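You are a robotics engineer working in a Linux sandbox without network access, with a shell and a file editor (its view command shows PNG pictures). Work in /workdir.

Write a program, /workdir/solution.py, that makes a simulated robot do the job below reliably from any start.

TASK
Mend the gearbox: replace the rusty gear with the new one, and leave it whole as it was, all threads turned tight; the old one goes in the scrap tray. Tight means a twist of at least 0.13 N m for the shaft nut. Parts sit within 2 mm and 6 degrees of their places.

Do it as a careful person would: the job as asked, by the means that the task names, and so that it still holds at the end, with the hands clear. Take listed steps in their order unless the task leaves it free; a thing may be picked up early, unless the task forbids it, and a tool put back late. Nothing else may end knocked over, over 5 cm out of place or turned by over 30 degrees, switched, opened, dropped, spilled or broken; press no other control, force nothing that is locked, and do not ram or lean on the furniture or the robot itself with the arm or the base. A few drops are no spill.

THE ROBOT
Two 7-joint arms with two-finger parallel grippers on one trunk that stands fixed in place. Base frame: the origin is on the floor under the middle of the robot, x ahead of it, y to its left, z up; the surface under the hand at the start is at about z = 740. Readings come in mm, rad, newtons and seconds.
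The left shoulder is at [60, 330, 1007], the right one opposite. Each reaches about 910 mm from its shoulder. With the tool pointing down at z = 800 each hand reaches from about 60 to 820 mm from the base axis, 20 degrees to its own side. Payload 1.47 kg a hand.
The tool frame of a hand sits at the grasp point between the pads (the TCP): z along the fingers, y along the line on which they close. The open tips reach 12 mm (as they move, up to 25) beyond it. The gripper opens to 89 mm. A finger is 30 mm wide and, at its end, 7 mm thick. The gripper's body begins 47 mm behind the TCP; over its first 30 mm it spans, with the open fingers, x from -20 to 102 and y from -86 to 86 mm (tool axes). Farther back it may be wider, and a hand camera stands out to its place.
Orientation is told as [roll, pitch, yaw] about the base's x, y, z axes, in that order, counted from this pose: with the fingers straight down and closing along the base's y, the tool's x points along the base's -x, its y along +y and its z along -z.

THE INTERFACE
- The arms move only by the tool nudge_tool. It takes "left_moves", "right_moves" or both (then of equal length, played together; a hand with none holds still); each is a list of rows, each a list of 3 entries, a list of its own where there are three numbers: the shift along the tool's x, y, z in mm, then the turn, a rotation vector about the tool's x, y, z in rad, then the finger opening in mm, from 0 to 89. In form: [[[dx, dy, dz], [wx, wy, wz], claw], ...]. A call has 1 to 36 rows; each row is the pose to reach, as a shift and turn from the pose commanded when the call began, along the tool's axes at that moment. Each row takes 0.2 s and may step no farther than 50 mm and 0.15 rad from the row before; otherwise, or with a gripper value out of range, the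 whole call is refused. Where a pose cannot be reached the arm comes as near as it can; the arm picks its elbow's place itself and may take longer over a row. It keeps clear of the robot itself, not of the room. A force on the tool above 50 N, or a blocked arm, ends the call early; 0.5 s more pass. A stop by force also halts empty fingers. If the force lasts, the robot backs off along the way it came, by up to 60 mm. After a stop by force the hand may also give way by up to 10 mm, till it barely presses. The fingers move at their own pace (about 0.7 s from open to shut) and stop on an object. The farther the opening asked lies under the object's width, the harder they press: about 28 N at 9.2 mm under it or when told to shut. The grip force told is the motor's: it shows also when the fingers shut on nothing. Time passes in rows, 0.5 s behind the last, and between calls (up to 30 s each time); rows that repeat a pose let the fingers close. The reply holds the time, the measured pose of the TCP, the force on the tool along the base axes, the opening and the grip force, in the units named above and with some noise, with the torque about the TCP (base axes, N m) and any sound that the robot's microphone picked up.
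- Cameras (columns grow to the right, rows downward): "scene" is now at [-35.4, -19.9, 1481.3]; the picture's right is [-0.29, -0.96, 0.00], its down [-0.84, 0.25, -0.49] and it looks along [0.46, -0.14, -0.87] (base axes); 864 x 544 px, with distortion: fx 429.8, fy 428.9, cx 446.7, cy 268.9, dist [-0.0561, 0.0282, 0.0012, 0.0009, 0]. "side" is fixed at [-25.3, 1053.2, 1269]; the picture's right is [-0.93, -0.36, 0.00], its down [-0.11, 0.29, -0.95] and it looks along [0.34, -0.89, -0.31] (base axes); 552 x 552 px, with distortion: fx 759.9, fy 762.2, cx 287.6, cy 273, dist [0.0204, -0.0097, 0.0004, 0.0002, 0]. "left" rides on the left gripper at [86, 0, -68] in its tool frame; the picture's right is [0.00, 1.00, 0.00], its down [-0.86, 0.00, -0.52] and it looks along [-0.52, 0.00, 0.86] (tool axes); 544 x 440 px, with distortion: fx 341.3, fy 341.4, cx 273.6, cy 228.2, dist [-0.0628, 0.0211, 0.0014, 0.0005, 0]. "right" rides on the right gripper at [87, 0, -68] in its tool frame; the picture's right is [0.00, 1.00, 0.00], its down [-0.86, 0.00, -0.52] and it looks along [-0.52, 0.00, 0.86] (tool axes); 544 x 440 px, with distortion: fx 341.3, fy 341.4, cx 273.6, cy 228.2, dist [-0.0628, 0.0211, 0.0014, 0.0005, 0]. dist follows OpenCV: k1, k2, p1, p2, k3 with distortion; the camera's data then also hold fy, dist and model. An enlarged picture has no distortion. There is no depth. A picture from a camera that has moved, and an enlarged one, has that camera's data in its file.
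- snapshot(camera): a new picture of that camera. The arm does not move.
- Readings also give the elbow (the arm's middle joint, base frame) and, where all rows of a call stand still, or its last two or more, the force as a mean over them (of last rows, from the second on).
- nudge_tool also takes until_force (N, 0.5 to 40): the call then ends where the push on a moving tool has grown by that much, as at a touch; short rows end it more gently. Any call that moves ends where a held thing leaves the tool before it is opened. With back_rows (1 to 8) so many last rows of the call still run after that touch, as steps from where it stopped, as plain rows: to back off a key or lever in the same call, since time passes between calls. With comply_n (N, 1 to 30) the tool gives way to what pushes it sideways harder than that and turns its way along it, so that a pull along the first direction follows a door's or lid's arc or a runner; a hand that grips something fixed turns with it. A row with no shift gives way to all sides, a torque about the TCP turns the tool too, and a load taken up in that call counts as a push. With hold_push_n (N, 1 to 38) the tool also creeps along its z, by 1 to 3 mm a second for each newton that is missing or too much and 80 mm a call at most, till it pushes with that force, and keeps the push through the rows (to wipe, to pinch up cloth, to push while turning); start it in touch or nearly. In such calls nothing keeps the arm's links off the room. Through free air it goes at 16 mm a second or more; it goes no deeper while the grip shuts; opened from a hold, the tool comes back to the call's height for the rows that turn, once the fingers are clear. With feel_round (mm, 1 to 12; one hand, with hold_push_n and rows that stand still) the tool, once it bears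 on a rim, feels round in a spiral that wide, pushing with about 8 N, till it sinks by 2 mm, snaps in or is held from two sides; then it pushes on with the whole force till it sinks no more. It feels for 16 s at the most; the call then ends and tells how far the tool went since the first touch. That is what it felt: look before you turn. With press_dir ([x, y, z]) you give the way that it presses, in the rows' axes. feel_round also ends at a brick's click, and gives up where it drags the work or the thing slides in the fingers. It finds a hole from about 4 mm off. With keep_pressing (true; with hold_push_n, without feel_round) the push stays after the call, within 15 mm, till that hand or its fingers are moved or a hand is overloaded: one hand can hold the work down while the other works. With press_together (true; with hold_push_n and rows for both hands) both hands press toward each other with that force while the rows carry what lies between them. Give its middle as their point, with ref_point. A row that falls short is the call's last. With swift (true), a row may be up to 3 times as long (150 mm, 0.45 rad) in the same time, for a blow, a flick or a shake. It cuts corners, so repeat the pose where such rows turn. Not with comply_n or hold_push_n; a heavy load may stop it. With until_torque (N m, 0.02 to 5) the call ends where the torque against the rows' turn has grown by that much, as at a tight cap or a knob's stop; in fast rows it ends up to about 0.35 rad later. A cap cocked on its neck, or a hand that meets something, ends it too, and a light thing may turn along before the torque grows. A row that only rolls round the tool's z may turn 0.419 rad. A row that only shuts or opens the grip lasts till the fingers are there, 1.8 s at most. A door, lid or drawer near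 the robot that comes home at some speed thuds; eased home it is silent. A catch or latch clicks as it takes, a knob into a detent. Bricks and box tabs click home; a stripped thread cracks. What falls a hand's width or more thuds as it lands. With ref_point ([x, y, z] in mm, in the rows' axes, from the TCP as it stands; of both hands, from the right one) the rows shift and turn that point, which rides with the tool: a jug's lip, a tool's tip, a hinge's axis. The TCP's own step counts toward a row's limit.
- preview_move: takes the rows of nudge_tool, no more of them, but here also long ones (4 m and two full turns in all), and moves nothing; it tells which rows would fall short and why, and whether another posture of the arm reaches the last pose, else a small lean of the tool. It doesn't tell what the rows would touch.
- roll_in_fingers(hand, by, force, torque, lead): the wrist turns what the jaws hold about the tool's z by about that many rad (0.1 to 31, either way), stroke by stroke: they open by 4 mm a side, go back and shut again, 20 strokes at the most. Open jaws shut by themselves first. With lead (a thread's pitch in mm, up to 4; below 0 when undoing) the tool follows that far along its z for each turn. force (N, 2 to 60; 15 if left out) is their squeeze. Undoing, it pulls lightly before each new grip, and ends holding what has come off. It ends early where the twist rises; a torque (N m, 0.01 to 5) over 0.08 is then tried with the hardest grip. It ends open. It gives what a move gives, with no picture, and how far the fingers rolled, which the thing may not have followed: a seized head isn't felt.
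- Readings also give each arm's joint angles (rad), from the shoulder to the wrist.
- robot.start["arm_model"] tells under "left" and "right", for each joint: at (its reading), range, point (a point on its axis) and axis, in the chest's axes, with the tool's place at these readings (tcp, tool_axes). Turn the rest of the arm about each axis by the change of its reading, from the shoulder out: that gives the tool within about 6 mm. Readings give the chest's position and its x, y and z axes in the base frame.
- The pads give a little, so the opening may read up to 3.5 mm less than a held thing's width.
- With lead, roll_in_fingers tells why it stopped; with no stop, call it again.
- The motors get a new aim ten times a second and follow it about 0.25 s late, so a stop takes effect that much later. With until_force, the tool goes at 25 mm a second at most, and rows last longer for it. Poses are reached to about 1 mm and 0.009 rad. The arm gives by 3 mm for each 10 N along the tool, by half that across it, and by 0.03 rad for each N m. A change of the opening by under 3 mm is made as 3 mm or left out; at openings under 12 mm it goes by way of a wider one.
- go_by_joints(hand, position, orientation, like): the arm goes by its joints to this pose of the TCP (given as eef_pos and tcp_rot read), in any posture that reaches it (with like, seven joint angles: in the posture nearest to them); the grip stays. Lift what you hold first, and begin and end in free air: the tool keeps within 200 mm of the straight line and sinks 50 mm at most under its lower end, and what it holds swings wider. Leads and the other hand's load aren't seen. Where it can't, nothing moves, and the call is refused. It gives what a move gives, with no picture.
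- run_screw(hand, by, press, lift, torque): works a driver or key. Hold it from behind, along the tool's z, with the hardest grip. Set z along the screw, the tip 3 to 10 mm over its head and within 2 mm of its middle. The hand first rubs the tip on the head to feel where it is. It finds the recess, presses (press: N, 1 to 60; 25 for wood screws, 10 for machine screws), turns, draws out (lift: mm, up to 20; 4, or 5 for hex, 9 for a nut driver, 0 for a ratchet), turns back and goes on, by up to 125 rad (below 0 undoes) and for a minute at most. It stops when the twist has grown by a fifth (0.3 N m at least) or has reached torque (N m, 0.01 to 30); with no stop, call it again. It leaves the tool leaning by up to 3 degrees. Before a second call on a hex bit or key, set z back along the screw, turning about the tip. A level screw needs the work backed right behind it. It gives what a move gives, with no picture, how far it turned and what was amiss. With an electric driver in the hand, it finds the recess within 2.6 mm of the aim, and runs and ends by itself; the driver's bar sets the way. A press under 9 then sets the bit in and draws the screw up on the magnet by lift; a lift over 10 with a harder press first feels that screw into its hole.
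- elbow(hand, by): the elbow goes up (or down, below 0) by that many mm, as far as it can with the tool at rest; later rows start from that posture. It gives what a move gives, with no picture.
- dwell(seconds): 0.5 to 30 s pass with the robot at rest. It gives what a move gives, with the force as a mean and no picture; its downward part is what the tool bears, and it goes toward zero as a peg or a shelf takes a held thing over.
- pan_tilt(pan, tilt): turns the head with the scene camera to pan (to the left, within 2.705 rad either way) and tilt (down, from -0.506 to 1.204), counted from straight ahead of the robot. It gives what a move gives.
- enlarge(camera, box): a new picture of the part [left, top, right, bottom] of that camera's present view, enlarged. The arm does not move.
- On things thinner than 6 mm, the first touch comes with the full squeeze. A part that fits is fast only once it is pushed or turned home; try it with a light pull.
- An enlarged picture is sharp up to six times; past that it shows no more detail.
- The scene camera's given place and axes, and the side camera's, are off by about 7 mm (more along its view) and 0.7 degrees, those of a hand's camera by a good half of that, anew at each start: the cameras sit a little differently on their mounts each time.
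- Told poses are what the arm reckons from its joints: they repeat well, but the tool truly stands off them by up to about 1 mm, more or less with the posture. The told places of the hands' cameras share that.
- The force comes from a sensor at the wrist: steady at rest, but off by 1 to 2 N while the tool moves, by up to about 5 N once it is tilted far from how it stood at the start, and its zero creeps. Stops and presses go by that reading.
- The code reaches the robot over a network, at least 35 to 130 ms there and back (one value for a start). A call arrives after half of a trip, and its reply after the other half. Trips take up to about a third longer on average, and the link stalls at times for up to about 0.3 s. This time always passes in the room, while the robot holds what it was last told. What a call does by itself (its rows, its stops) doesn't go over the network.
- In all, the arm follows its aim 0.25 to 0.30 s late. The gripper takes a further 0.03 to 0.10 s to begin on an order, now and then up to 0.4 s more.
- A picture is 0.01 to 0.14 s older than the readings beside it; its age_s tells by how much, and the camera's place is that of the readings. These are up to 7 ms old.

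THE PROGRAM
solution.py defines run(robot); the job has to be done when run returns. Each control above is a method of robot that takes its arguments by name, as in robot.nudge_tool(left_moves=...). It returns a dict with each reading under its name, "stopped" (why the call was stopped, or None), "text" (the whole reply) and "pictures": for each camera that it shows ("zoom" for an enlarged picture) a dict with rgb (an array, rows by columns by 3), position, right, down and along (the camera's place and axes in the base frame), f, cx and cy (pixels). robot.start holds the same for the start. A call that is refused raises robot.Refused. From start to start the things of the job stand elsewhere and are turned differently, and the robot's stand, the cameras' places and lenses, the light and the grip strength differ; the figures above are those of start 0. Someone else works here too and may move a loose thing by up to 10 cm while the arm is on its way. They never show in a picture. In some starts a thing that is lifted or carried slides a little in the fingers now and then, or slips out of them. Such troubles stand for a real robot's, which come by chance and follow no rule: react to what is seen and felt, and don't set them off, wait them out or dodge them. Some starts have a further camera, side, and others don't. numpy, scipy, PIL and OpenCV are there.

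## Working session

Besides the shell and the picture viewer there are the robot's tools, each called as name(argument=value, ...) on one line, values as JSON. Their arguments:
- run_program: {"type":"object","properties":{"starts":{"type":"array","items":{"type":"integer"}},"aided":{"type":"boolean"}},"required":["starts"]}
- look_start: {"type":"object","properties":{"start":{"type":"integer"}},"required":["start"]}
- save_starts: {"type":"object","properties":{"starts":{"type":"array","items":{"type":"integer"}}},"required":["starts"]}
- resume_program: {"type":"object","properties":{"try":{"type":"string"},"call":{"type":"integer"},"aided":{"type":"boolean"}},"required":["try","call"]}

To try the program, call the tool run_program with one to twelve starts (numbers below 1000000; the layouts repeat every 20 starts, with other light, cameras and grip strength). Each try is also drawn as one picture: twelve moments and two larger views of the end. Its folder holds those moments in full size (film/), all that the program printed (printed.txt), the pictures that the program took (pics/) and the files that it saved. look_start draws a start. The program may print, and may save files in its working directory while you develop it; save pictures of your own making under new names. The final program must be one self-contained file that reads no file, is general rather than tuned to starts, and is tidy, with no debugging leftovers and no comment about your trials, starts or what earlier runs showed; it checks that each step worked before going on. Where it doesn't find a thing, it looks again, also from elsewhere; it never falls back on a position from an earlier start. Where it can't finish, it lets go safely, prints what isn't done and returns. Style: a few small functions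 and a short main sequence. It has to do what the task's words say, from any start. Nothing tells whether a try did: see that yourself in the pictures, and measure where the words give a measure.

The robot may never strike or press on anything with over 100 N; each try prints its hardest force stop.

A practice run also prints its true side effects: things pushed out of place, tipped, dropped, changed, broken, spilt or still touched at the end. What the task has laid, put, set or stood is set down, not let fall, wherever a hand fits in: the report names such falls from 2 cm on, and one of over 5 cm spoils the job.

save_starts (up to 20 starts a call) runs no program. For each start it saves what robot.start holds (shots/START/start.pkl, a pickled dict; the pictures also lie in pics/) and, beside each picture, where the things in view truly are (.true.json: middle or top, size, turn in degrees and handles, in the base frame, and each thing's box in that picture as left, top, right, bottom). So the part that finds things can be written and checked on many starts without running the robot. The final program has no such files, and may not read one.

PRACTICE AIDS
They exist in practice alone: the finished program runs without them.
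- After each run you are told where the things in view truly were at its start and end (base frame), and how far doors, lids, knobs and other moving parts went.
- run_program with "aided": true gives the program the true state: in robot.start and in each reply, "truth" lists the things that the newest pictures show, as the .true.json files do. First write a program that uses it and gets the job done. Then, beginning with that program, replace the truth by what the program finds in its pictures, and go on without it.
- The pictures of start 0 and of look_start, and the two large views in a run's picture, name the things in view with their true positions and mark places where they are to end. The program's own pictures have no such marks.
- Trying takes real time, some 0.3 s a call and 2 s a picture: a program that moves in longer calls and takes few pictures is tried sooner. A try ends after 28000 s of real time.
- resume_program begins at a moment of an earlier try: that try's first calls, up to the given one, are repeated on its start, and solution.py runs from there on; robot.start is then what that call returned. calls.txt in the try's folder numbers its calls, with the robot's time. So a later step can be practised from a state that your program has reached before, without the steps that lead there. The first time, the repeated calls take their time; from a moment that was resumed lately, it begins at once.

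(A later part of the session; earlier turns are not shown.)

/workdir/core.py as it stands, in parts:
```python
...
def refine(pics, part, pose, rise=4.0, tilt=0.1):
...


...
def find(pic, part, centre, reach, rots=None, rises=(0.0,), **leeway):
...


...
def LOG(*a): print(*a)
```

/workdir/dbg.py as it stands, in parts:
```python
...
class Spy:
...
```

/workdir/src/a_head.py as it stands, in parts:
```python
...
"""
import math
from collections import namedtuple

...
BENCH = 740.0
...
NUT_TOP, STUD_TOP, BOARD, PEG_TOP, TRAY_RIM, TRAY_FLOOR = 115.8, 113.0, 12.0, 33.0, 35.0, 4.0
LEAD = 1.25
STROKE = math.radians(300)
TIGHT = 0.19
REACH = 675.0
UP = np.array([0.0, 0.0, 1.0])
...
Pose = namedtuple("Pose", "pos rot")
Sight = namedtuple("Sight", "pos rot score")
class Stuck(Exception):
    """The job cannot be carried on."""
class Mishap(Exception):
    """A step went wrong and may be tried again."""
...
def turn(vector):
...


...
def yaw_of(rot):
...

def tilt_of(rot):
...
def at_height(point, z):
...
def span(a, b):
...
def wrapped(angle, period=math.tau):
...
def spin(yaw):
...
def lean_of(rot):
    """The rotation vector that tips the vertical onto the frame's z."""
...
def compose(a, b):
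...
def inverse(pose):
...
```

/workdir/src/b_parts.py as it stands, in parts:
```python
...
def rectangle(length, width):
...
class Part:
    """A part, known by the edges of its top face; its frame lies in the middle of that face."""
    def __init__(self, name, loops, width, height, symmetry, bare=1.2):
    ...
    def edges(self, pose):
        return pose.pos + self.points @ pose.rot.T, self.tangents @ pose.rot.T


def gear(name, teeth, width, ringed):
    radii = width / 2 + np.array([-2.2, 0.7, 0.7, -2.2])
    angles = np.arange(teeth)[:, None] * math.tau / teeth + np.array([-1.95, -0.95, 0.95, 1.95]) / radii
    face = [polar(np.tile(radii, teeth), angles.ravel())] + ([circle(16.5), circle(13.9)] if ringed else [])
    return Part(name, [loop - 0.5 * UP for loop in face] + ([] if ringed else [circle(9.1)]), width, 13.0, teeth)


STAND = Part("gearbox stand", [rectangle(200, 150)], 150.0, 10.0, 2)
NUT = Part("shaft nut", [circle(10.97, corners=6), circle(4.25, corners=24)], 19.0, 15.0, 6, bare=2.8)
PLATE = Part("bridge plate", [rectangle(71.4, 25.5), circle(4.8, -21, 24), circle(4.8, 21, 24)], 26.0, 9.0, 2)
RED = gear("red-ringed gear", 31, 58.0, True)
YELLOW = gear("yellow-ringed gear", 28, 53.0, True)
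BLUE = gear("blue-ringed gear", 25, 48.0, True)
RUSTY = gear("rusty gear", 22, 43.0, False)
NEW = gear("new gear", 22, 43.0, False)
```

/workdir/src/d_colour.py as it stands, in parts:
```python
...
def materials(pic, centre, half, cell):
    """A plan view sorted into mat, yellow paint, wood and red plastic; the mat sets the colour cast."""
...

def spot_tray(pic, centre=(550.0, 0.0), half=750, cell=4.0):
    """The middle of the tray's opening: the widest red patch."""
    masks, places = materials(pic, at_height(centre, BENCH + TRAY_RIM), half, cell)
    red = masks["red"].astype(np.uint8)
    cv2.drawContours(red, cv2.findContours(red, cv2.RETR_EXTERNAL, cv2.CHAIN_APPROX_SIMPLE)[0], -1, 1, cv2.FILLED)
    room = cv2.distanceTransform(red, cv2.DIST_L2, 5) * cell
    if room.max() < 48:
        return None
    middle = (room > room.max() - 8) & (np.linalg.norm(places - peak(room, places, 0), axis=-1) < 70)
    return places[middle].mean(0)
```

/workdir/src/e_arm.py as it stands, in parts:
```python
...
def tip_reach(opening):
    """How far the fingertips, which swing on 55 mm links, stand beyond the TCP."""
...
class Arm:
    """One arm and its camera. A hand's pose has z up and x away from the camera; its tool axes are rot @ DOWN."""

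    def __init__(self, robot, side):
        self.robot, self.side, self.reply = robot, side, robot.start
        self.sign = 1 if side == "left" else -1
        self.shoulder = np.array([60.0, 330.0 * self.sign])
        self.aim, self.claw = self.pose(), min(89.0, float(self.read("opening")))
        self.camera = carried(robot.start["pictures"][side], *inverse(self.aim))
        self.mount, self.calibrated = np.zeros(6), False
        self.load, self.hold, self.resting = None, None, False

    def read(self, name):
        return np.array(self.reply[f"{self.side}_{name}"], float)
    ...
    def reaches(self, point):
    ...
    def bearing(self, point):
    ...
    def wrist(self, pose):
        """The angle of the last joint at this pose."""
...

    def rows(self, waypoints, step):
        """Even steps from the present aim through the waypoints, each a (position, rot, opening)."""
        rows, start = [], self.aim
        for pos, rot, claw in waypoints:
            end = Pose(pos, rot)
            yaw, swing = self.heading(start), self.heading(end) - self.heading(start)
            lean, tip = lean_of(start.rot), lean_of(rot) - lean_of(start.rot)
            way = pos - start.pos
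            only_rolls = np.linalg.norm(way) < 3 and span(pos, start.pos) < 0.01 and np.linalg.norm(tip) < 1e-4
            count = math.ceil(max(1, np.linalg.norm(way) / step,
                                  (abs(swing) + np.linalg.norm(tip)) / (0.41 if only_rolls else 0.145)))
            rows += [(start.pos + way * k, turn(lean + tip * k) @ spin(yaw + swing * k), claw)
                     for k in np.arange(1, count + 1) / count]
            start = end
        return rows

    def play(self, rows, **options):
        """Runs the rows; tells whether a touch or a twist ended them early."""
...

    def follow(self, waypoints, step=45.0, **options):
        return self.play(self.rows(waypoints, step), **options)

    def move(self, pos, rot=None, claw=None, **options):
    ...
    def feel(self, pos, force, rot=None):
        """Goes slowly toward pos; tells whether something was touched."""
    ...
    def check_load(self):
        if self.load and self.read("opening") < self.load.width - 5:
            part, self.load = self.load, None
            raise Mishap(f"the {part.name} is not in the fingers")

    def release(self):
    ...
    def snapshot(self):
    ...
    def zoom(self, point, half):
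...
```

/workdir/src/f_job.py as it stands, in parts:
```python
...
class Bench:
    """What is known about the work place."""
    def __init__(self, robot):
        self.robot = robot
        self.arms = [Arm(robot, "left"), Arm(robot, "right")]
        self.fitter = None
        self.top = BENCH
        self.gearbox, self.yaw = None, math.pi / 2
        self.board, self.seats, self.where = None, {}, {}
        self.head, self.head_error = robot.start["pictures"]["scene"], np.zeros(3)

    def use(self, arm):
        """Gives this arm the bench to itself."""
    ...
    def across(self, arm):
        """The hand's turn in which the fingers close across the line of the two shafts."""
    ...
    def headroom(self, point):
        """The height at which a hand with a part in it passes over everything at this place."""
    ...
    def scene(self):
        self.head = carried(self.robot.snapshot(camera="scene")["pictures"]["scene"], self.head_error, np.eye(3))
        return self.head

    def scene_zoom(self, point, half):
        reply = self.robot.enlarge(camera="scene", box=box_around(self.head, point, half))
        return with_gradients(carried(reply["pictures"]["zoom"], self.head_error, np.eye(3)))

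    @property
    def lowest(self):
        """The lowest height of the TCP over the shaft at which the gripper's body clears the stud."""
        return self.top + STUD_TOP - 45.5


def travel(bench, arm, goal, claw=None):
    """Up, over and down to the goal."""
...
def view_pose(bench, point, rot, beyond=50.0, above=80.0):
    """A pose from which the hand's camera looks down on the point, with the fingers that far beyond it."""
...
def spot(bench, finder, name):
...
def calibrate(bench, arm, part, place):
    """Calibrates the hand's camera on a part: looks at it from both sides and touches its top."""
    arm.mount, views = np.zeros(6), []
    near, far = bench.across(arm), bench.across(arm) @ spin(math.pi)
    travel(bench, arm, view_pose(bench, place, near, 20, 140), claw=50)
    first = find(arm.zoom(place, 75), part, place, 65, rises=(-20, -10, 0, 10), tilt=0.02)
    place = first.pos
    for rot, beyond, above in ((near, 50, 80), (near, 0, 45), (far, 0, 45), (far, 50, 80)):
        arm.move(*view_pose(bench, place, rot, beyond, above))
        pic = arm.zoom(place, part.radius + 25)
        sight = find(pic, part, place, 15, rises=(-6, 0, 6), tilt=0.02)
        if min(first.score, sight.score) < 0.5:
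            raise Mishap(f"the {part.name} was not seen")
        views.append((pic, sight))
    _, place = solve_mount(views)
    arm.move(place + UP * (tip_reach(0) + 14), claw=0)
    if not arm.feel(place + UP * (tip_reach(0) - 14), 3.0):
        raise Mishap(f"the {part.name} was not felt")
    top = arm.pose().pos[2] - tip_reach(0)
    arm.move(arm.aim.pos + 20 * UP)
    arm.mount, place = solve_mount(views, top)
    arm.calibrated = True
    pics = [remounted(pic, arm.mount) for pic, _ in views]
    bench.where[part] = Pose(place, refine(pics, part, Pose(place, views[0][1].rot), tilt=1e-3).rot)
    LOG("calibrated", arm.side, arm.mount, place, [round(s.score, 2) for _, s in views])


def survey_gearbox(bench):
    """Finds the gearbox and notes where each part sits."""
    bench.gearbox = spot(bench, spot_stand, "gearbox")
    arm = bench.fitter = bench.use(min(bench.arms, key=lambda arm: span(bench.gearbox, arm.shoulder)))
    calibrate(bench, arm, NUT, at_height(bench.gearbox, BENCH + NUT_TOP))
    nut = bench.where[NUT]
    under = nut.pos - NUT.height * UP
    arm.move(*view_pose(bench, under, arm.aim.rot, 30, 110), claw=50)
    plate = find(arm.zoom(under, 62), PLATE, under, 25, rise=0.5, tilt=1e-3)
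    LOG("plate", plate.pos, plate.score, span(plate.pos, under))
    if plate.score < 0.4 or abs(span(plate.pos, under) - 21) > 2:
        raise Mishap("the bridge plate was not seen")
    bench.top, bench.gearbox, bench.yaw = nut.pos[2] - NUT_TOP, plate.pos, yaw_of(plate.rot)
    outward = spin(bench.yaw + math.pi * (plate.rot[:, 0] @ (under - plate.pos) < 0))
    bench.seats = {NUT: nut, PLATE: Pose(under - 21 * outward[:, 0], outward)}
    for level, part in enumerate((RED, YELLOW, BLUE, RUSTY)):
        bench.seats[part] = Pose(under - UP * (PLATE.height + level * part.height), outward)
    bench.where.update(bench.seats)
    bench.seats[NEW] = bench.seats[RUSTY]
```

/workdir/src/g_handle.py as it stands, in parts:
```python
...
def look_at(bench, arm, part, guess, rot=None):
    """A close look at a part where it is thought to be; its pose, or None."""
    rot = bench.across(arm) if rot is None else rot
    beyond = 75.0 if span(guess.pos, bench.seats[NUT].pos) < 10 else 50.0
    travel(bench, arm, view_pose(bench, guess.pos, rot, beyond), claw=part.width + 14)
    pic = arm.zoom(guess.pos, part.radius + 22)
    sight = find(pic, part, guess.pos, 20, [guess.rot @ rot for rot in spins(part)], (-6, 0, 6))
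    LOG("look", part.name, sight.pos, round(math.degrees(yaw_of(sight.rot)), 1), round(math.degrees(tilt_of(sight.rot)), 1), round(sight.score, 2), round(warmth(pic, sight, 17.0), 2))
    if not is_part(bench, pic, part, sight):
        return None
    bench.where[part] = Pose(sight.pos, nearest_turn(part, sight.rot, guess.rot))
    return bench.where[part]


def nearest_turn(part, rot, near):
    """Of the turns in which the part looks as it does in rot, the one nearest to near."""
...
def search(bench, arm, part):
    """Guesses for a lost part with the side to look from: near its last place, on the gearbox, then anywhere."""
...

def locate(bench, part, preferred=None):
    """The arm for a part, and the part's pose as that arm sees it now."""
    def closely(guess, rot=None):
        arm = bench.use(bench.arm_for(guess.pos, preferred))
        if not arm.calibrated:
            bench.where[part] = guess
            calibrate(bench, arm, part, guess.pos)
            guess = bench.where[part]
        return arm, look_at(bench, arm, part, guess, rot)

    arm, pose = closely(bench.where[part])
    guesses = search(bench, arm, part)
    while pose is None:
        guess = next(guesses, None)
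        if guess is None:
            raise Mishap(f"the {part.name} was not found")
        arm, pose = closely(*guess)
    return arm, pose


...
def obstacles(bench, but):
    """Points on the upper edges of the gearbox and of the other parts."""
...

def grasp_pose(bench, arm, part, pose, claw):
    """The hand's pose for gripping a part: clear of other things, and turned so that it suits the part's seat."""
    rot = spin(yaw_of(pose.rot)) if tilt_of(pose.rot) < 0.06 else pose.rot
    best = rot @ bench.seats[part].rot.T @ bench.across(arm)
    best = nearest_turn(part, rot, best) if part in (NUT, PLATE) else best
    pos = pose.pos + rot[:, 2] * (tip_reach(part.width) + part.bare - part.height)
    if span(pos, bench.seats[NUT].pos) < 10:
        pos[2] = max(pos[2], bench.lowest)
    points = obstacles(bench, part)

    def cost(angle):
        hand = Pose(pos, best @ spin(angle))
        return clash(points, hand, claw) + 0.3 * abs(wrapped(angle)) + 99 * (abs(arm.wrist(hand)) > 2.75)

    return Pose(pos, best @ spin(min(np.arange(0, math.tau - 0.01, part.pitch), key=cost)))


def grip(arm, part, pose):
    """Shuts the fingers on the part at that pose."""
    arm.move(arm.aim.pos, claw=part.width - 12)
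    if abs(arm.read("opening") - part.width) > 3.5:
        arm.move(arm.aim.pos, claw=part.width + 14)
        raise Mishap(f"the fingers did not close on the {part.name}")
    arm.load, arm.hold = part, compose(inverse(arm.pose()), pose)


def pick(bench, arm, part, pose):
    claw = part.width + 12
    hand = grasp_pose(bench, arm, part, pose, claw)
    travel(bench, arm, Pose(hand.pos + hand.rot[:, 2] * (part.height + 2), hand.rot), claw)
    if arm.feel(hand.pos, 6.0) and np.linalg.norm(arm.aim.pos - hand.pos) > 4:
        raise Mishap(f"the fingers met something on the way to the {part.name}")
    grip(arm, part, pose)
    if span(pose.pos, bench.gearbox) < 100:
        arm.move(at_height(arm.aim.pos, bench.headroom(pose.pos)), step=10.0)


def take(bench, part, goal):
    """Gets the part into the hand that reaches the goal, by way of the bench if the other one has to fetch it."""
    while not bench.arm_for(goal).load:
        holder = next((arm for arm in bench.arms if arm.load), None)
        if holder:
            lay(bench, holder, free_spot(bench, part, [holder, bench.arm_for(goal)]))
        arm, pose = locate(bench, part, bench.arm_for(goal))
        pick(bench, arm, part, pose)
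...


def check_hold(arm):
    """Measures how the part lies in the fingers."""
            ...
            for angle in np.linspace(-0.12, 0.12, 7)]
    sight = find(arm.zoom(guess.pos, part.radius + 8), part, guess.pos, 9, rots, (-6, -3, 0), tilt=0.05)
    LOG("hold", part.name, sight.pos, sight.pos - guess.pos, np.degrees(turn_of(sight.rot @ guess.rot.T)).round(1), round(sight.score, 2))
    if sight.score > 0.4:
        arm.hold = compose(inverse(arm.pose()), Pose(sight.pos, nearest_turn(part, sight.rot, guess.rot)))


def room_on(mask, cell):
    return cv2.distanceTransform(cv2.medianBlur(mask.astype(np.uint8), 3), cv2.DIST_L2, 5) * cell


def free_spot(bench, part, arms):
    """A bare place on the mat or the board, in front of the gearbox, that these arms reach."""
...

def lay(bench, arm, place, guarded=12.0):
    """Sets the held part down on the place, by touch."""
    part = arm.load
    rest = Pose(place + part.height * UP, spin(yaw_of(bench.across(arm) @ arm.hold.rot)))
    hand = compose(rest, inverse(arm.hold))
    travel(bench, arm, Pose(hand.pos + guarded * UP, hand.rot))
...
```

View /workdir/mine/n1.png

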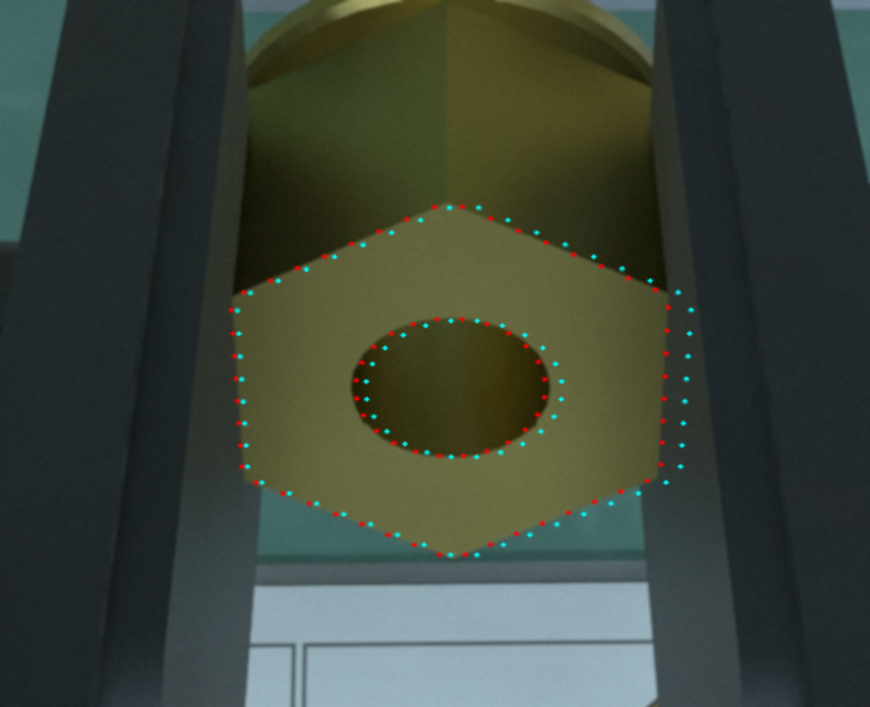

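```bash
cd /workdir && python3 - <<'E'
import re
def sub(path, old, new):
    s=open(path).read()
    assert s.count(old)==1, (path, old, s.count(old))
    open(path,'w').write(s.replace(old,new))

sub('src/a_head.py','''LEAD = 1.25
STROKE = math.radians(300)
TIGHT = 0.19
''','''LEAD, THREAD = 1.25, 8.0
SWING = math.radians(150)  # the wrist turns this far to either side of its middle
TWIST_WANTED, TWIST_NEEDED = 0.23, 0.17  # N m; both leave room for the sensor's noise
''')
sub('src/a_head.py','import math\n','import copy\nimport math\n')
sub('src/b_parts.py','bare=2.8','bare=3.5')
sub('src/b_parts.py','''        return pose.pos + self.points @ pose.rot.T, self.tangents @ pose.rot.T
''','''        return pose.pos + self.points @ pose.rot.T, self.tangents @ pose.rot.T

    def between_pads(self, hold):
        """The part without the edges that the pads hide when it lies so in the hand."""
        x, y, _ = np.abs(self.edges(hold)[0]).T
        free, part = (x > 18) | (y < self.width / 2 - 1.2), copy.copy(self)
        part.points, part.tangents = self.points[free], self.tangents[free]
        return part
''')
sub('src/b_parts.py','STAND = Part("gearbox stand", [rectangle(200, 150)], 150.0, 10.0, 2)\n','')

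s=open('src/d_colour.py').read()
s=s[:s.index('def spot_tray')]+'''def room_in(mask, cell):
    """For each cell, how far it lies within the mask."""
    return cv2.distanceTransform(cv2.medianBlur(mask.astype(np.uint8), 3), cv2.DIST_L2, 5) * cell


def spot_tray(pic, centre=(550.0, 0.0), half=750, cell=4.0):
    """The tray's opening, x along its length: the widest red patch. The score tells how well its size fits."""
    masks, places = materials(pic, at_height(centre, BENCH + TRAY_RIM), half, cell)
    red = masks["red"].astype(np.uint8)
    cv2.drawContours(red, cv2.findContours(red, cv2.RETR_EXTERNAL, cv2.CHAIN_APPROX_SIMPLE)[0], -1, 1, cv2.FILLED)
    room = room_in(red, cell)
    if room.max() < 48:
        return None
    _, patches = cv2.connectedComponents((room > 20).astype(np.uint8))
    middle, sides, angle = cv2.minAreaRect(places[patches == patches.flat[room.argmax()]][:, :2].astype(np.float32))
    misfit = np.abs(np.sort(sides) + 40 - [130, 160]).max()
    yaw = math.radians(angle + 90 * (sides[0] < sides[1]))
    return Sight(at_height(middle, BENCH + TRAY_RIM), spin(yaw), 1 - misfit / 30)


'''
open('src/d_colour.py','w').write(s)

sub('src/e_arm.py','''    def __init__(self, robot, side):
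        self.robot, self.side, self.reply = robot, side, robot.start
''','''    def __init__(self, robot, side, where):
        self.robot, self.side, self.where, self.reply = robot, side, where, robot.start
''')
sub('src/e_arm.py','def rows(self, waypoints, step):','def rows(self, waypoints, step, roll=0.41):')
sub('src/e_arm.py','(0.41 if only_rolls else 0.145)','(roll if only_rolls else 0.145)')
sub('src/e_arm.py','''    def follow(self, waypoints, step=45.0, **options):
        return self.play(self.rows(waypoints, step), **options)
''','''    def follow(self, waypoints, step=45.0, roll=0.41, **options):
        return self.play(self.rows(waypoints, step, roll), **options)
''')
sub('src/e_arm.py','''            part, self.load = self.load, None
            raise Mishap(f"the {part.name} is not in the fingers")
''','''            part, last, self.load = self.load, compose(self.pose(), self.hold), None
            self.where[part] = Pose(at_height(last.pos, BENCH + part.height), spin(yaw_of(last.rot)))
            raise Mishap(f"the {part.name} has left the fingers")
''')

sub('src/f_job.py','''        self.arms = [Arm(robot, "left"), Arm(robot, "right")]
        self.fitter = None
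        self.top = BENCH
        self.gearbox, self.yaw = None, math.pi / 2
        self.board, self.seats, self.where = None, {}, {}
''','''        self.seats, self.where = {}, {}
        self.arms = [Arm(robot, side, self.where) for side in ("left", "right")]
        self.fitter = self.gearbox = self.board = self.tray = None
        self.top, self.yaw = BENCH, math.pi / 2
''')
sub('src/f_job.py','''    bench.where[part] = Pose(place, refine(pics, part, Pose(place, views[0][1].rot), tilt=1e-3).rot)
    LOG("calibrated", arm.side, arm.mount, place, [round(s.score, 2) for _, s in views])
''','''    LOG("calibrated", arm.side, arm.mount, place, [round(s.score, 2) for _, s in views], [s.pos for _, s in views])
    return Pose(place, refine(pics, part, Pose(place, views[0][1].rot), tilt=1e-3).rot)
''')
s=open('src/f_job.py').read()
s=s[:s.index('def survey_gearbox')]+'''def survey_bench(bench):
    """Finds the things of the job and gives the gearbox to the arm that reaches most of them."""
    for arm in bench.arms:
        arm.rest()
    bench.board = spot(bench, spot_new_gear, NEW.name)
    bench.tray = spot(bench, spot_tray, "scrap tray")
    bench.gearbox = spot(bench, spot_stand, "gearbox")
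    LOG("spotted", bench.board, bench.tray.pos, bench.tray.score, bench.gearbox)

    def effort(arm):
        stretch = span(bench.gearbox, arm.shoulder)
        return stretch + 3 * max(stretch - 560, 0) - 150 * (arm.reaches(bench.board) + arm.reaches(bench.tray.pos))

    bench.fitter = min(bench.arms, key=effort)


def survey_gearbox(bench):
    """Notes where each part sits in the gearbox."""
    afar, arm = bench.scene_zoom(at_height(bench.gearbox, BENCH + NUT_TOP), 90), bench.use(bench.fitter)
    nut = calibrate(bench, arm, NUT, at_height(bench.gearbox, BENCH + NUT_TOP))
    under = nut.pos - NUT.height * UP
    arm.move(*view_pose(bench, under, arm.aim.rot, 30, 110), claw=50)
    plate = find(arm.zoom(under, 62), PLATE, under, 25, rise=0.5, tilt=1e-3)
    LOG("plate", plate.pos, plate.score, span(plate.pos, under))
    if plate.score < 0.4 or abs(span(plate.pos, under) - 21) > 2:
        raise Mishap("the bridge plate was not seen")
    outward = spin(yaw_of(plate.rot) + math.pi * (plate.rot[:, 0] @ (under - plate.pos) < 0))
    bench.top, bench.gearbox, bench.yaw = nut.pos[2] - NUT_TOP, under - 21 * outward[:, 0], yaw_of(outward)
    bench.seats.update({NUT: nut, PLATE: Pose(bench.gearbox, outward)})
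    for level, part in enumerate((RED, YELLOW, BLUE, RUSTY)):
        bench.seats[part] = Pose(under - UP * (PLATE.height + level * part.height), outward)
    bench.where.update({**bench.seats, NEW: Pose(bench.board, outward)})
    bench.seats[NEW] = bench.seats[RUSTY]
    by_head = find(afar, PLATE, bench.gearbox, 40, [outward], rise=0.1, tilt=1e-3)
    LOG("head", bench.gearbox - by_head.pos, by_head.score)
    if by_head.score > 0.35:
        bench.head_error = bench.head_error + bench.gearbox - by_head.pos


'''
open('src/f_job.py','w').write(s)

g='src/g_handle.py'
sub(g,'bench.where[part] = Pose(sight.pos, nearest_turn(part, sight.rot, guess.rot))\n    return bench.where[part]',
      'bench.where[part] = Pose(sight.pos, nearest_turn(part, sight.rot, bench.where[part].rot))\n    return bench.where[part]')
sub(g,'''            bench.where[part] = guess
            calibrate(bench, arm, part, guess.pos)
            guess = bench.where[part]
''','''            guess = calibrate(bench, arm, part, guess.pos)
''')
sub(g,'''def grasp_pose(bench, arm, part, pose, claw):
    """The hand's pose for gripping a part: clear of other things, and turned so that it suits the part's seat."""
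    rot = spin(yaw_of(pose.rot)) if tilt_of(pose.rot) < 0.06 else pose.rot
    best = rot @ bench.seats[part].rot.T @ bench.across(arm)
    best = nearest_turn(part, rot, best) if part in (NUT, PLATE) else best
    pos = pose.pos + rot[:, 2] * (tip_reach(part.width) + part.bare - part.height)
    if span(pos, bench.seats[NUT].pos) < 10:
        pos[2] = max(pos[2], bench.lowest)
    points = obstacles(bench, part)
''','''def grip_height(bench, part):
    """How far above a part's top the TCP stands in the grip; at the seat the gripper's body must clear the stud."""
    return max(tip_reach(part.width) + part.bare - part.height, bench.top + STUD_TOP - 45 - bench.seats[part].pos[2])


def grasp_pose(bench, arm, part, pose):
    """The hand's pose for gripping a part: clear of other things, and turned so that it suits the part's seat."""
    rot = spin(yaw_of(pose.rot)) if tilt_of(pose.rot) < 0.06 else pose.rot
    best = rot @ bench.seats[part].rot.T @ bench.across(arm)
    best = nearest_turn(part, rot, bench.across(arm)) if part is NUT else best
    pos, points, claw = pose.pos + rot[:, 2] * grip_height(bench, part), obstacles(bench, part), part.width + 12
''')
s=open(g).read()
a,b=s.index('def grip(arm'),s.index('def take(')
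s=s[:a]+'''def straddle(bench, arm, part, hand):
    """Brings the open fingers down to both sides of a part."""
    travel(bench, arm, Pose(hand.pos + hand.rot[:, 2] * (part.height + 2), hand.rot), part.width + 12)
    if arm.feel(hand.pos, 6.0) and np.linalg.norm(arm.aim.pos - hand.pos) > 4:
        raise Mishap(f"the fingers met something on the way to the {part.name}")


def check_grip(arm, part):
    if abs(arm.read("opening") - part.width) > 3.5:
        raise Mishap(f"the fingers did not close on the {part.name}")


def pick(bench, arm, part, pose):
    straddle(bench, arm, part, grasp_pose(bench, arm, part, pose))
    arm.move(arm.aim.pos, claw=part.width - 12)
    check_grip(arm, part)
    arm.load, arm.hold = part, compose(inverse(arm.pose()), pose)
    if span(pose.pos, bench.gearbox) < 100:
        arm.move(at_height(arm.aim.pos, bench.headroom(pose.pos)), step=10.0)


'''+s[b:]
open(g,'w').write(s)
sub(g,'''    sight = find(arm.zoom(guess.pos, part.radius + 8), part, guess.pos, 9, rots, (-6, -3, 0), tilt=0.05)
''','''    pic = arm.zoom(guess.pos, part.radius + 8)
    sight = find(pic, part.between_pads(arm.hold), guess.pos, 9, rots, (-6, -3, 0), rise=10.0, tilt=0.05)
''')
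sub(g,'''        arm.hold = compose(inverse(arm.pose()), Pose(sight.pos, nearest_turn(part, sight.rot, guess.rot)))
''','''        pos, rot = compose(inverse(arm.pose()), Pose(sight.pos, nearest_turn(part, sight.rot, guess.rot)))
        LOG("   in hand", pos, lean_of(rot), yaw_of(rot))
        dip = lean_of(rot)[1]
        arm.hold = Pose(pos * [1, 0, 1], turn([0, dip * (abs(dip) > 0.025), 0]) @ spin(yaw_of(rot)))
''')
sub(g,'''def room_on(mask, cell):
    return cv2.distanceTransform(cv2.medianBlur(mask.astype(np.uint8), 3), cv2.DIST_L2, 5) * cell


''','')
s=open(g).read().replace('room_on','room_in'); open(g,'w').write(s)
sub('src/f_job.py','''
    @property
    def lowest(self):
        """The lowest height of the TCP over the shaft at which the gripper's body clears the stud."""
        return self.top + STUD_TOP - 45.5
''','')
E
cat > src/h_steps.py <<'E'
# ---------------------------------------------------------------- the gears and the plate

def park(bench, part):
    arm = take(bench, part, bench.gearbox)
    lay(bench, arm, free_spot(bench, part, [arm]))


def view_tray(bench, arm):
    """Looks down into the tray; gives the hand's turn in which the fingers close along its length."""
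    for _ in range(3):
        rot = nearest_turn(PLATE, bench.tray.rot @ spin(math.pi / 2), bench.across(arm) @ spin(arm.sign * 0.8))
        travel(bench, arm, view_pose(bench, bench.tray.pos, rot, -15, 190))
        tray = spot_tray(arm.snapshot(), bench.tray.pos, 240, 2.0)
        LOG("tray", tray and (tray.pos, math.degrees(yaw_of(tray.rot)), tray.score))
        if tray is None:
            arm.rest()
        bench.tray = tray or spot(bench, spot_tray, "scrap tray")
        bench.use(arm)
        if tray and tray.score > 0.5:
            return nearest_turn(PLATE, tray.rot @ spin(math.pi / 2), rot)
    raise Mishap("the scrap tray was not seen whole")


def scrap(bench, part):
    arm = take(bench, part, bench.tray.pos)
    rot = view_tray(bench, arm)
    lay(bench, arm, at_height(bench.tray.pos, bench.top + TRAY_FLOOR), rot, TRAY_RIM + 4)
    arm, pose = locate(bench, part, arm, rot)
    view_tray(bench, arm)
    x, y, _ = np.abs(compose(inverse(bench.tray), pose).pos)
    if x > 60 or y > 45:
        raise Mishap(f"the {part.name} does not lie in the tray")


def lower_onto(bench, arm, seat, rot, lead_in, force, slack):
    """Brings the held part down the shaft to within slack of the seat, the last lead_in by touch."""
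    part = arm.load
    travel(bench, arm, Pose(at_height(seat.pos, bench.headroom(seat.pos)), rot))
    check_hold(arm)
    goal = compose(Pose(seat.pos, nearest_turn(part, seat.rot, rot @ arm.hold.rot)), inverse(arm.hold))
    arm.follow([(at_height(goal.pos, z), goal.rot, arm.claw) for z in (arm.aim.pos[2], goal.pos[2] + lead_in)], 15.0)
    arm.feel(goal.pos - 2 * UP, force)
    LOG("gap", arm.pose().pos - goal.pos)
    if arm.pose().pos[2] > goal.pos[2] + slack:
        arm.play(2 * [(*arm.aim, arm.claw)], hold_push_n=8, feel_round=4)
        LOG("gap", arm.pose().pos - goal.pos)
    if arm.pose().pos[2] > goal.pos[2] + slack:
        raise Mishap(f"the {part.name} did not go onto the shaft")


def is_seated(bench, part, pose):
    pos, rot = compose(inverse(bench.seats[part]), pose)
    LOG("seated", part.name, pos, round(math.degrees(tilt_of(rot)), 1), round(math.degrees(yaw_of(rot)), 1))
    in_mesh = part is NUT or abs(wrapped(yaw_of(rot), part.pitch)) < 0.085
    return np.abs(pos).max() < 2 and tilt_of(rot) < 0.085 and in_mesh


def fit(bench, part):
    seat, arm = bench.seats[part], take(bench, part, bench.gearbox)
    entry = bench.top + STUD_TOP if part is PLATE else bench.seats[RED].pos[2]
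    lower_onto(bench, arm, seat, bench.across(arm), entry + 4 + part.height - seat.pos[2], 10.0, 6.0)
    bench.where[part] = Pose(seat.pos, compose(arm.pose(), arm.hold).rot)
    arm.release()
    if not is_seated(bench, part, locate(bench, part)[1]):
        raise Mishap(f"the {part.name} does not sit in its place")


# ---------------------------------------------------------------- the nut

def on_stud(bench, nut):
    return span(nut.pos, bench.seats[NUT].pos) < 3 and nut.pos[2] > bench.gearbox[2] and tilt_of(nut.rot) < 0.15


def wrench(bench, arm, top, angle):
    """The hand's pose at the nut on the stud, turned by that angle from the middle of the wrist's range."""
    pos = at_height(bench.seats[NUT].pos, top + grip_height(bench, NUT))
    return Pose(pos, spin(arm.bearing(pos) + math.pi + angle))


def stroke(bench, arm, nut, way):
    """The hand's first and last pose for the longest turn of the nut (way 1 undoes), and the nut's pose after it."""
    lost = way * yaw_of(wrench(bench, arm, 0, -way * SWING).rot.T @ nut.rot)
    lost = (lost + 0.1) % NUT.pitch - 0.1
    top = max(nut.pos[2] + way * LEAD * (2 * SWING - lost) / math.tau, bench.seats[NUT].pos[2])
    start, end = wrench(bench, arm, nut.pos[2], way * (lost - SWING)), wrench(bench, arm, top, way * SWING)
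    return start, end, Pose(at_height(nut.pos, top), end.rot)


def wind_back(arm, start):
    """Waypoints that let go of the nut and turn the open hand to the start of a stroke."""
    claw = NUT.width + 12
    return [(*arm.aim, claw), (start.pos, spin(yaw_of(arm.aim.rot)), claw), (*start, claw)]


def unscrew(bench):
    """Turns the nut till a light pull takes it off."""
    arm, nut = locate(bench, NUT, rot=wrench(bench, bench.fitter, 0, 0.5 - SWING).rot)
    if not on_stud(bench, nut):
        return
    straddle(bench, arm, NUT, stroke(bench, arm, nut, 1)[0])
    shut = NUT.width - 12
    for _ in range(12):
        start, end, nut = stroke(bench, arm, nut, 1)
        arm.follow(wind_back(arm, start))
        slack = arm.read("wrist_force")[2]
        arm.follow([(*start, shut), (*end, shut)] + 2 * [(end.pos + 2.2 * UP, end.rot, shut)])
        check_grip(arm, NUT)
        if arm.read("wrist_force")[2] > slack - 1.5 and not arm.move(end.pos + 8 * UP, step=2.0, until_force=4.0):
            arm.load, arm.hold = NUT, Pose(-grip_height(bench, NUT) * UP, np.eye(3))
            return
    raise Mishap("the nut did not come off")


def tighten(arm):
    """Turns the nut on in small steps; tells whether it took the twist."""
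    twists, width = [0.0], arm.read("opening")
    while twists[-1] < TWIST_WANTED and len(twists) < 10 and arm.read("opening") < width + 1.2:
        pose = Pose(arm.aim.pos, arm.aim.rot @ spin(-0.06))
        if abs(arm.wrist(pose)) > SWING + 0.25:
            return False
        arm.play(3 * [(*pose, arm.claw)])
        twists.append(arm.read("ft_torque")[2] - arm.idle_twist)
    LOG("twists", np.array(twists))
    return max(twists) >= TWIST_NEEDED


def screw_down(bench, arm, nut):
    shut = NUT.width - 12
    for _ in range(14):
        start, end, nut = stroke(bench, arm, nut, -1)
        arm.follow(wind_back(arm, start) + [(*start, shut)])
        check_grip(arm, NUT)
        near = nut.pos[2] < bench.seats[NUT].pos[2] + 0.8
        if arm.move(end.pos - 0.5 * UP, end.rot, roll=0.25 if near else 0.41, until_torque=0.1):
            if tighten(arm):
                return
            nut = Pose(arm.aim.pos - grip_height(bench, NUT) * UP, arm.aim.rot)
    raise Mishap("the nut did not come tight")


def fasten(bench):
    arm = bench.fitter
    if on_stud(bench, bench.where[NUT]) and on_stud(bench, locate(bench, NUT)[1]):
        straddle(bench, arm, NUT, stroke(bench, arm, bench.where[NUT], -1)[0])
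    else:
        take(bench, NUT, bench.gearbox)
        entry = Pose(bench.seats[NUT].pos + THREAD * UP, wrench(bench, arm, 0, SWING).rot)
        lower_onto(bench, arm, entry, entry.rot, 8.0, 6.0, 2.2)
        bench.where[NUT], arm.load = entry, None
    screw_down(bench, arm, bench.where[NUT])
    bench.where[NUT] = bench.seats[NUT]
    arm.release()
    if not is_seated(bench, NUT, locate(bench, NUT, rot=spin(yaw_of(arm.aim.rot)))[1]):
        unscrew(bench)
        park(bench, NUT)
        raise Mishap("the nut came tight above its seat")


# ---------------------------------------------------------------- the job

def back_off(bench):
    """Opens the empty hands and lifts all hands off the work."""
    for arm in bench.arms:
        if not arm.resting and bench.gearbox is not None:
            if not arm.load:
                arm.release()
            arm.move(at_height(arm.aim.pos, max(arm.aim.pos[2], bench.headroom(arm.aim.pos))), step=20.0)


def attempt(bench, step, *args, tries=6):
    for count in range(tries):
        try:
            if count:
                back_off(bench)
            return step(bench, *args)
        except (Mishap, bench.robot.Refused) as mishap:
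            print(f"Setback: {mishap}")
            LOG("MISHAP", mishap)
    raise Stuck("too many setbacks")


def withdraw(bench):
    """Lays down what a hand still holds and takes both hands away."""
    for arm in bench.arms:
        if arm.load:
            lay(bench, bench.use(arm), free_spot(bench, arm.load, [arm]))
        arm.rest()


def run(robot):
    robot = Spy(robot)  # DEBUG
    bench = Bench(robot)
    steps = [("find the things", survey_bench), ("measure the gearbox", survey_gearbox), ("undo the nut", unscrew)]
    steps += [(f"lay the {part.name} aside", park, part) for part in (NUT, PLATE, RED, YELLOW, BLUE)]
    steps += [("put the rusty gear in the scrap tray", scrap, RUSTY)]
    steps += [(f"fit the {part.name}", fit, part) for part in (NEW, BLUE, YELLOW, RED, PLATE)]
    steps += [("tighten the nut", fasten), ("take the hands away", withdraw)]
    try:
        while steps:
            LOG("STEP", steps[0][0])
            attempt(bench, *steps[0][1:])
            steps.pop(0)
    except Stuck as reason:
        print(f"Giving up: {reason}. Not done: {', '.join(step[0] for step in steps)}.")
        try:
            attempt(bench, back_off)
            attempt(bench, withdraw)
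        except Stuck:
            print("The hands could not be taken away.")
E
python3 - <<'E'
def sub(path, old, new):
    s=open(path).read()
    assert s.count(old)==1, (path, old, s.count(old))
    open(path,'w').write(s.replace(old,new))
import os; os.chdir('/workdir')
sub('src/e_arm.py','''        part, self.load = self.load, None
        claw = part.width + 12
''','''        self.load, claw = None, min(89.0, float(self.read("opening")) + 12)
''')
sub('src/e_arm.py','self.load, self.hold, self.resting = None, None, False\n','self.load, self.hold, self.resting = None, None, False\n        self.idle_twist = 0.0\n')
g='src/g_handle.py'
sub(g,'def locate(bench, part, preferred=None):','def locate(bench, part, preferred=None, rot=None):')
sub(g,'def closely(guess, rot=None):','def closely(guess, rot):')
sub(g,'closely(bench.where[part])','closely(bench.where[part], rot)')
sub(g,'def lay(bench, arm, place, guarded=12.0):','def lay(bench, arm, place, rot=None, guarded=12.0):')
sub(g,'''    part = arm.load
    rest = Pose(place + part.height * UP, spin(yaw_of(bench.across(arm) @ arm.hold.rot)))
''','''    part, rot = arm.load, bench.across(arm) if rot is None else rot
    rest = Pose(place + part.height * UP, spin(yaw_of(rot @ arm.hold.rot)))
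''')
sub(g,'''def pick(bench, arm, part, pose):
''','''def pick(bench, arm, part, pose):
    pose = Pose(pose.pos, spin(yaw_of(pose.rot)) if tilt_of(pose.rot) < 0.06 else pose.rot)
''')
sub(g,'''    rot = spin(yaw_of(pose.rot)) if tilt_of(pose.rot) < 0.06 else pose.rot
    best = rot @ bench.seats[part].rot.T @ bench.across(arm)
    best = nearest_turn(part, rot, bench.across(arm)) if part is NUT else best
    pos, points, claw = pose.pos + rot[:, 2] *''','''    best = pose.rot @ bench.seats[part].rot.T @ bench.across(arm)
    best = nearest_turn(part, pose.rot, bench.across(arm)) if part is NUT else best
    pos, points, claw = pose.pos + pose.rot[:, 2] *''')
E
cat > ed.py <<'E'
import os; os.chdir('/workdir')
def sub(path, old, new):
    path=[f for f in os.listdir('src') if f.startswith(path)][0]; path='src/'+path
    s=open(path).read()
    assert s.count(old)==1, (path, old, s.count(old))
    open(path,'w').write(s.replace(old,new))
def fn(path, name, new, indent=''):
    """replace a def"""
    import re
    path='src/'+[f for f in os.listdir('src') if f.startswith(path)][0]
    s=open(path).read()
    m=re.search(r'^%sdef %s\(.*?(?=\n+^%s)'%(indent,name,r'\S' if not indent else r' {0,4}\S'), s+'\nX', re.S|re.M)
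    assert m, name
    open(path,'w').write(s[:m.start()]+new.strip('\n')+s[m.end():])
E
./mk; python3 -c "import core"
```

```text
(no output)
```

run_program(starts=[0,14], aided=true)

```text
start 0: the program ran to its end; ended at 1367 s after 541 calls; force stops 0; side effects: none; picture: runs/012_start0/film.png
truly, at the start (base frame, mm): new gear middle [369.0, 278.0, 766.0], turned -90.0 degrees; blue-ringed gear middle [415.0, -131.0, 799.0], turned -90.0 degrees; yellow-ringed gear middle [415.0, -131.0, 812.0], turned -90.0 degrees; red-ringed gear middle [415.0, -131.0, 825.0], turned -90.0 degrees; bridge plate middle [415.0, -110.0, 836.0], turned -90.0 degrees; shaft nut middle [415.0, -131.0, 848.0], turned -90.0 degrees; rusty gear middle [415.0, -131.0, 786.0], turned -90.0 degrees; scrap tray top [299.0, -418.0, 744.0], turned -89.0 degrees; scrap tray middle [299.0, -418.0, 757.0], turned -89.0 degrees; gearbox case middle [415.0, -110.0, 796.0], turned -90.0 degrees; spare gear board middle [329.0, 198.0, 752.0], turned -90.0 degrees; yellow wiping cloth middle [544.0, 191.0, 756.0], its own corners [[503.0, 228.0, 741.0], [589.0, 198.0, 741.0], [486.0, 136.0, 766.0], [437.0, 230.0, 742.0]], 32% lying open
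truly, at the end (base frame, mm): new gear middle [415.0, -131.0, 787.0], turned -90.0 degrees; blue-ringed gear middle [415.0, -131.0, 799.0], turned -90.0 degrees; yellow-ringed gear middle [415.0, -131.0, 812.0], turned -90.0 degrees; red-ringed gear middle [415.0, -131.0, 825.0], turned -90.0 degrees; bridge plate middle [415.0, -111.0, 836.0], turned -91.0 degrees; shaft nut middle [304.0, -108.0, 747.0], turned 61.0 degrees; rusty gear middle [303.0, -418.0, 750.0], turned -179.0 degrees; scrap tray top [299.0, -418.0, 744.0], turned -89.0 degrees; scrap tray middle [299.0, -418.0, 757.0], turned -89.0 degrees; white wiping cloth middle [528.0, 421.0, 763.0], its own corners [[542.0, 331.0, 741.0], [554.0, 415.0, 741.0], [535.0, 505.0, 741.0], [524.0, 348.0, 749.0]], 18% lying open
Setback: the nut came tight above its seat
Setback: the nut came tight above its seat
Setback: the nut came tight above its seat
Setback: the nut came tight above its seat
Setback: the nut came tight above its seat
Setback: the nut came tight above its seat
Giving up: too many setbacks. Not done: tighten the nut, take the hands away.

start 14: the program ran to its end; ended at 555 s after 278 calls; force stops 0; side effects: none; picture: runs/012_start14/film.png
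truly, at the start (base frame, mm): new gear middle [412.0, 543.0, 766.0], turned -86.0 degrees; blue-ringed gear middle [465.0, 119.0, 799.0], turned -90.0 degrees; yellow-ringed gear middle [465.0, 119.0, 812.0], turned -90.0 degrees; red-ringed gear middle [465.0, 119.0, 825.0], turned -90.0 degrees; bridge plate middle [465.0, 140.0, 836.0], turned -90.0 degrees; shaft nut middle [465.0, 119.0, 848.0], turned -90.0 degrees; rusty gear middle [465.0, 119.0, 786.0], turned -90.0 degrees; scrap tray top [378.0, -176.0, 744.0], turned -85.0 degrees; scrap tray middle [378.0, -176.0, 757.0], turned -85.0 degrees; gearbox case middle [465.0, 140.0, 796.0], turned -90.0 degrees; spare gear board middle [379.0, 460.0, 752.0], turned -86.0 degrees
truly, at the end (base frame, mm): new gear middle [464.0, 119.0, 786.0], turned -90.0 degrees; blue-ringed gear middle [465.0, 119.0, 799.0], turned -91.0 degrees; yellow-ringed gear middle [465.0, 119.0, 812.0], turned -91.0 degrees; red-ringed gear middle [465.0, 119.0, 825.0], turned -103.0 degrees; bridge plate middle [465.0, 140.0, 836.0], turned -92.0 degrees; shaft nut middle [465.0, 119.0, 848.0], turned -51.0 degrees; rusty gear middle [380.0, -177.0, 750.0], turned 0.0 degrees; scrap tray top [378.0, -176.0, 744.0], turned -85.0 degrees; spare gear board middle [377.0, 460.0, 752.0], turned -85.0 degrees
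Setback: the red-ringed gear has left the fingers
Setback: the nut came tight above its seat
```

```bash
cd /workdir; ./lg 012_start0 | grep -v '^  #' | grep -v TRUE | head -90 | cut -c1-190
```

```text
STEP find the things
spotted [365.  267.5 773. ] [ 292. -424.  775.] 0.7333333333333334 [ 420. -125.  750.]
STEP measure the gearbox
calibrated right [-0.043 -2.917 -4.332  0.005  0.     0.005] [ 415.499 -131.71   855.951] [0.96, 0.95, 1.0, 0.95] [array([ 415.128, -137.091,  853.991]), array([ 415.738, -136.754,  854.482]
plate [ 415.38  -111.205  840.791] 0.8686868686868687 20.50547128798778
head [-0.22   9.767 -0.009] 0.5353535353535354
STEP undo the nut
look shaft nut [ 415.268 -131.931  857.319] -0.6 2.6 0.9 -0.08
STEP lay the shaft nut aside
spot shaft nut [ 303.533 -110.71   740.151] 26.931437
STEP lay the bridge plate aside
look bridge plate [ 415.814 -110.572  841.328] -90.1 0.4 0.95 -0.08
spot bridge plate [279.533 -42.71  740.151] 26.239155
STEP lay the red-ringed gear aside
look red-ringed gear [ 415.744 -131.646  831.988] -90.3 1.1 0.81 -0.09
spot red-ringed gear [ 355.533 -270.71   740.151] 26.310982
STEP lay the yellow-ringed gear aside
look yellow-ringed gear [ 415.781 -131.643  819.191] -90.0 1.8 0.96 -0.09
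spot yellow-ringed gear [ 283.533 -178.71   740.151] 28.81199
STEP lay the blue-ringed gear aside
look blue-ringed gear [ 415.905 -131.625  806.342] -89.7 1.3 0.93 -0.09
spot blue-ringed gear [ 239.533 -118.71   740.151] 26.488398
STEP put the rusty gear in the scrap tray
look rusty gear [ 415.922 -131.56   794.547] -89.6 0.8 0.69 0.24
tray (array([ 302., -419.,  775.]), 89.99999999999999, np.float64(0.9333333333333333))
look rusty gear [ 303.671 -419.117  758.455] -179.4 0.3 0.79 0.27
tray (array([ 303., -419.,  775.]), 89.99999999999999, np.float64(0.8666661580403646))
STEP fit the new gear
look new gear [369.499 277.059 773.09 ] -90.0 0.8 1.0 -0.07
hold new gear [ 416.311 -132.205  878.07 ] [2.275 0.326 0.182] [-0.4 -0.2 -0.2] 0.68
   in hand [ -0.389   1.073 -18.235] [ 0.004 -0.008  0.   ] -5.185916226078532e-05
gap [-0.199  0.2    0.314]
look new gear [ 416.12  -131.581  792.51 ] -90.1 0.5 0.89 -0.08
seated new gear [-0.13  0.62 -0.44] 0.5 -0.0
STEP fit the blue-ringed gear
look blue-ringed gear [ 239.583 -119.868  753.13 ] -89.6 0.1 0.99 -0.1
hold blue-ringed gear [ 417.408 -131.231  884.603] [ 1.037 -0.014  0.178] [ 0.1 -0.7  0. ] 0.84
   in hand [ -1.219   0.513 -10.391] [ 0.01   0.002 -0.   ] -0.0025566562116885426
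gap [-0.101  0.029 36.658]
gap [-1.201  0.729 -1.342]
look blue-ringed gear [ 415.287 -131.789  806.295] -89.6 1.7 0.93 -0.09
seated blue-ringed gear [ 0.079 -0.212  0.344] 1.7 0.5
STEP fit the yellow-ringed gear
look yellow-ringed gear [ 285.012 -178.144  753.324] -90.1 0.3 1.0 -0.09
hold yellow-ringed gear [ 416.017 -131.807  884.514] [ 0.716  0.136 -0.311] [ 0.  -0.4 -0. ] 0.76
   in hand [  0.206   0.218 -10.686] [0.006 0.001 0.   ] 0.0011144741313299906
gap [ 0.1    0.004 -0.337]
look yellow-ringed gear [ 416.345 -131.599  819.564] -90.0 1.8 0.94 -0.09
seated yellow-ringed gear [-0.113  0.845  0.613] 1.8 0.1
STEP fit the red-ringed gear
look red-ringed gear [ 355.58  -271.11   753.113] -89.9 0.2 0.99 -0.08
hold red-ringed gear [ 415.458 -132.175  885.189] [ 0.275 -0.222 -0.52 ] [-0.1 -0.7 -0.1] 0.81
   in hand [  0.914   0.483 -10.306] [ 0.016 -0.     0.   ] -0.004554077967052038
gap [-0.197  0.097 -0.257]
look red-ringed gear [ 416.224 -131.841  831.983] -89.8 1.6 0.84 -0.09
seated red-ringed gear [0.13  0.725 0.032] 1.6 0.2
STEP fit the bridge plate
look bridge plate [279.978 -42.717 749.588] -90.2 0.6 0.99 -0.14
hold bridge plate [ 415.482 -109.427  874.343] [ 0.204  1.09  -3.245] [ 0.  -0.5 -0.1] 0.92
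   in hand [ -0.875   0.58  -19.857] [ 0.009  0.    -0.   ] -0.0030380002142042497
gap [-0.134  0.585  0.792]
look bridge plate [ 416.108 -111.253  840.91 ] -90.3 0.2 0.93 -0.08
seated bridge plate [ 0.542  0.576 -0.04 ] 0.2 -0.2
STEP tighten the nut
look shaft nut [ 304.294 -112.715  756.76 ] -90.3 0.8 1.0 -0.3
hold shaft nut [ 413.87  -133.454  880.713] [-1.436 -0.931 -0.939] [0.3 0.4 0.1] 1.0
   in hand [ -2.791  -1.221 -14.378] [ 0.008  0.005 -0.   ] -0.002504669989253713
gap [ 1.01  -0.855  4.571]
gap [-1.29   1.045  0.071]
twists [0.   0.1  0.12 0.15 0.12 0.18 0.14 0.19 0.25]
look shaft nut [ 415.879 -130.932  860.712] 32.2 4.7 0.89 -0.09
seated shaft nut [0.378 0.769 4.763] 4.8 -27.7
look shaft nut [ 415.55  -131.706  856.118] -27.4 3.0 0.96 -0.09
spot shaft nut [ 303.533 -106.71   740.151] 26.143835
MISHAP the nut came tight above its seat
look shaft nut [ 304.968 -108.425  755.953] -90.0 0.6 0.99 -0.31
hold shaft nut [ 413.701 -132.645  881.97 ] [-0.969 -1.455  0.42 ] [-0.4  0.5  0.1] 1.0
   in hand [ -1.548  -1.192 -13.12 ] [-0.013  0.01  -0.   ] 0.0005140787424784298
gap [-0.848  1.034  0.529]
twists [0.   0.12 0.14 0.18 0.21 0.14 0.19 0.2  0.33]
look shaft nut [ 415.745 -131.402  859.765] 30.9 4.2 0.92 -0.1
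seated shaft nut [0.245 0.3   3.815] 4.3 -29.0
look shaft nut [ 415.743 -131.968  856.151] -29.1 2.7 0.97 -0.09
spot shaft nut [ 303.533 -110.71   740.151] 28.506636
MISHAP the nut came tight above its seat
look shaft nut [ 305.143 -111.987  755.679] -90.4 0.3 0.99 -0.31
hold shaft nut [ 413.984 -133.372  881.284] [-1.553 -1.999  0.305] [ 0.2  0.7 -0.3] 1.0
   in hand [ -1.44   -1.178 -13.313] [0.003 0.012 0.   ] -0.009668656174672823
gap [-1.039  0.918  0.636]
twists [0.   0.14 0.14 0.13 0.2  0.22 0.22 0.25]
```

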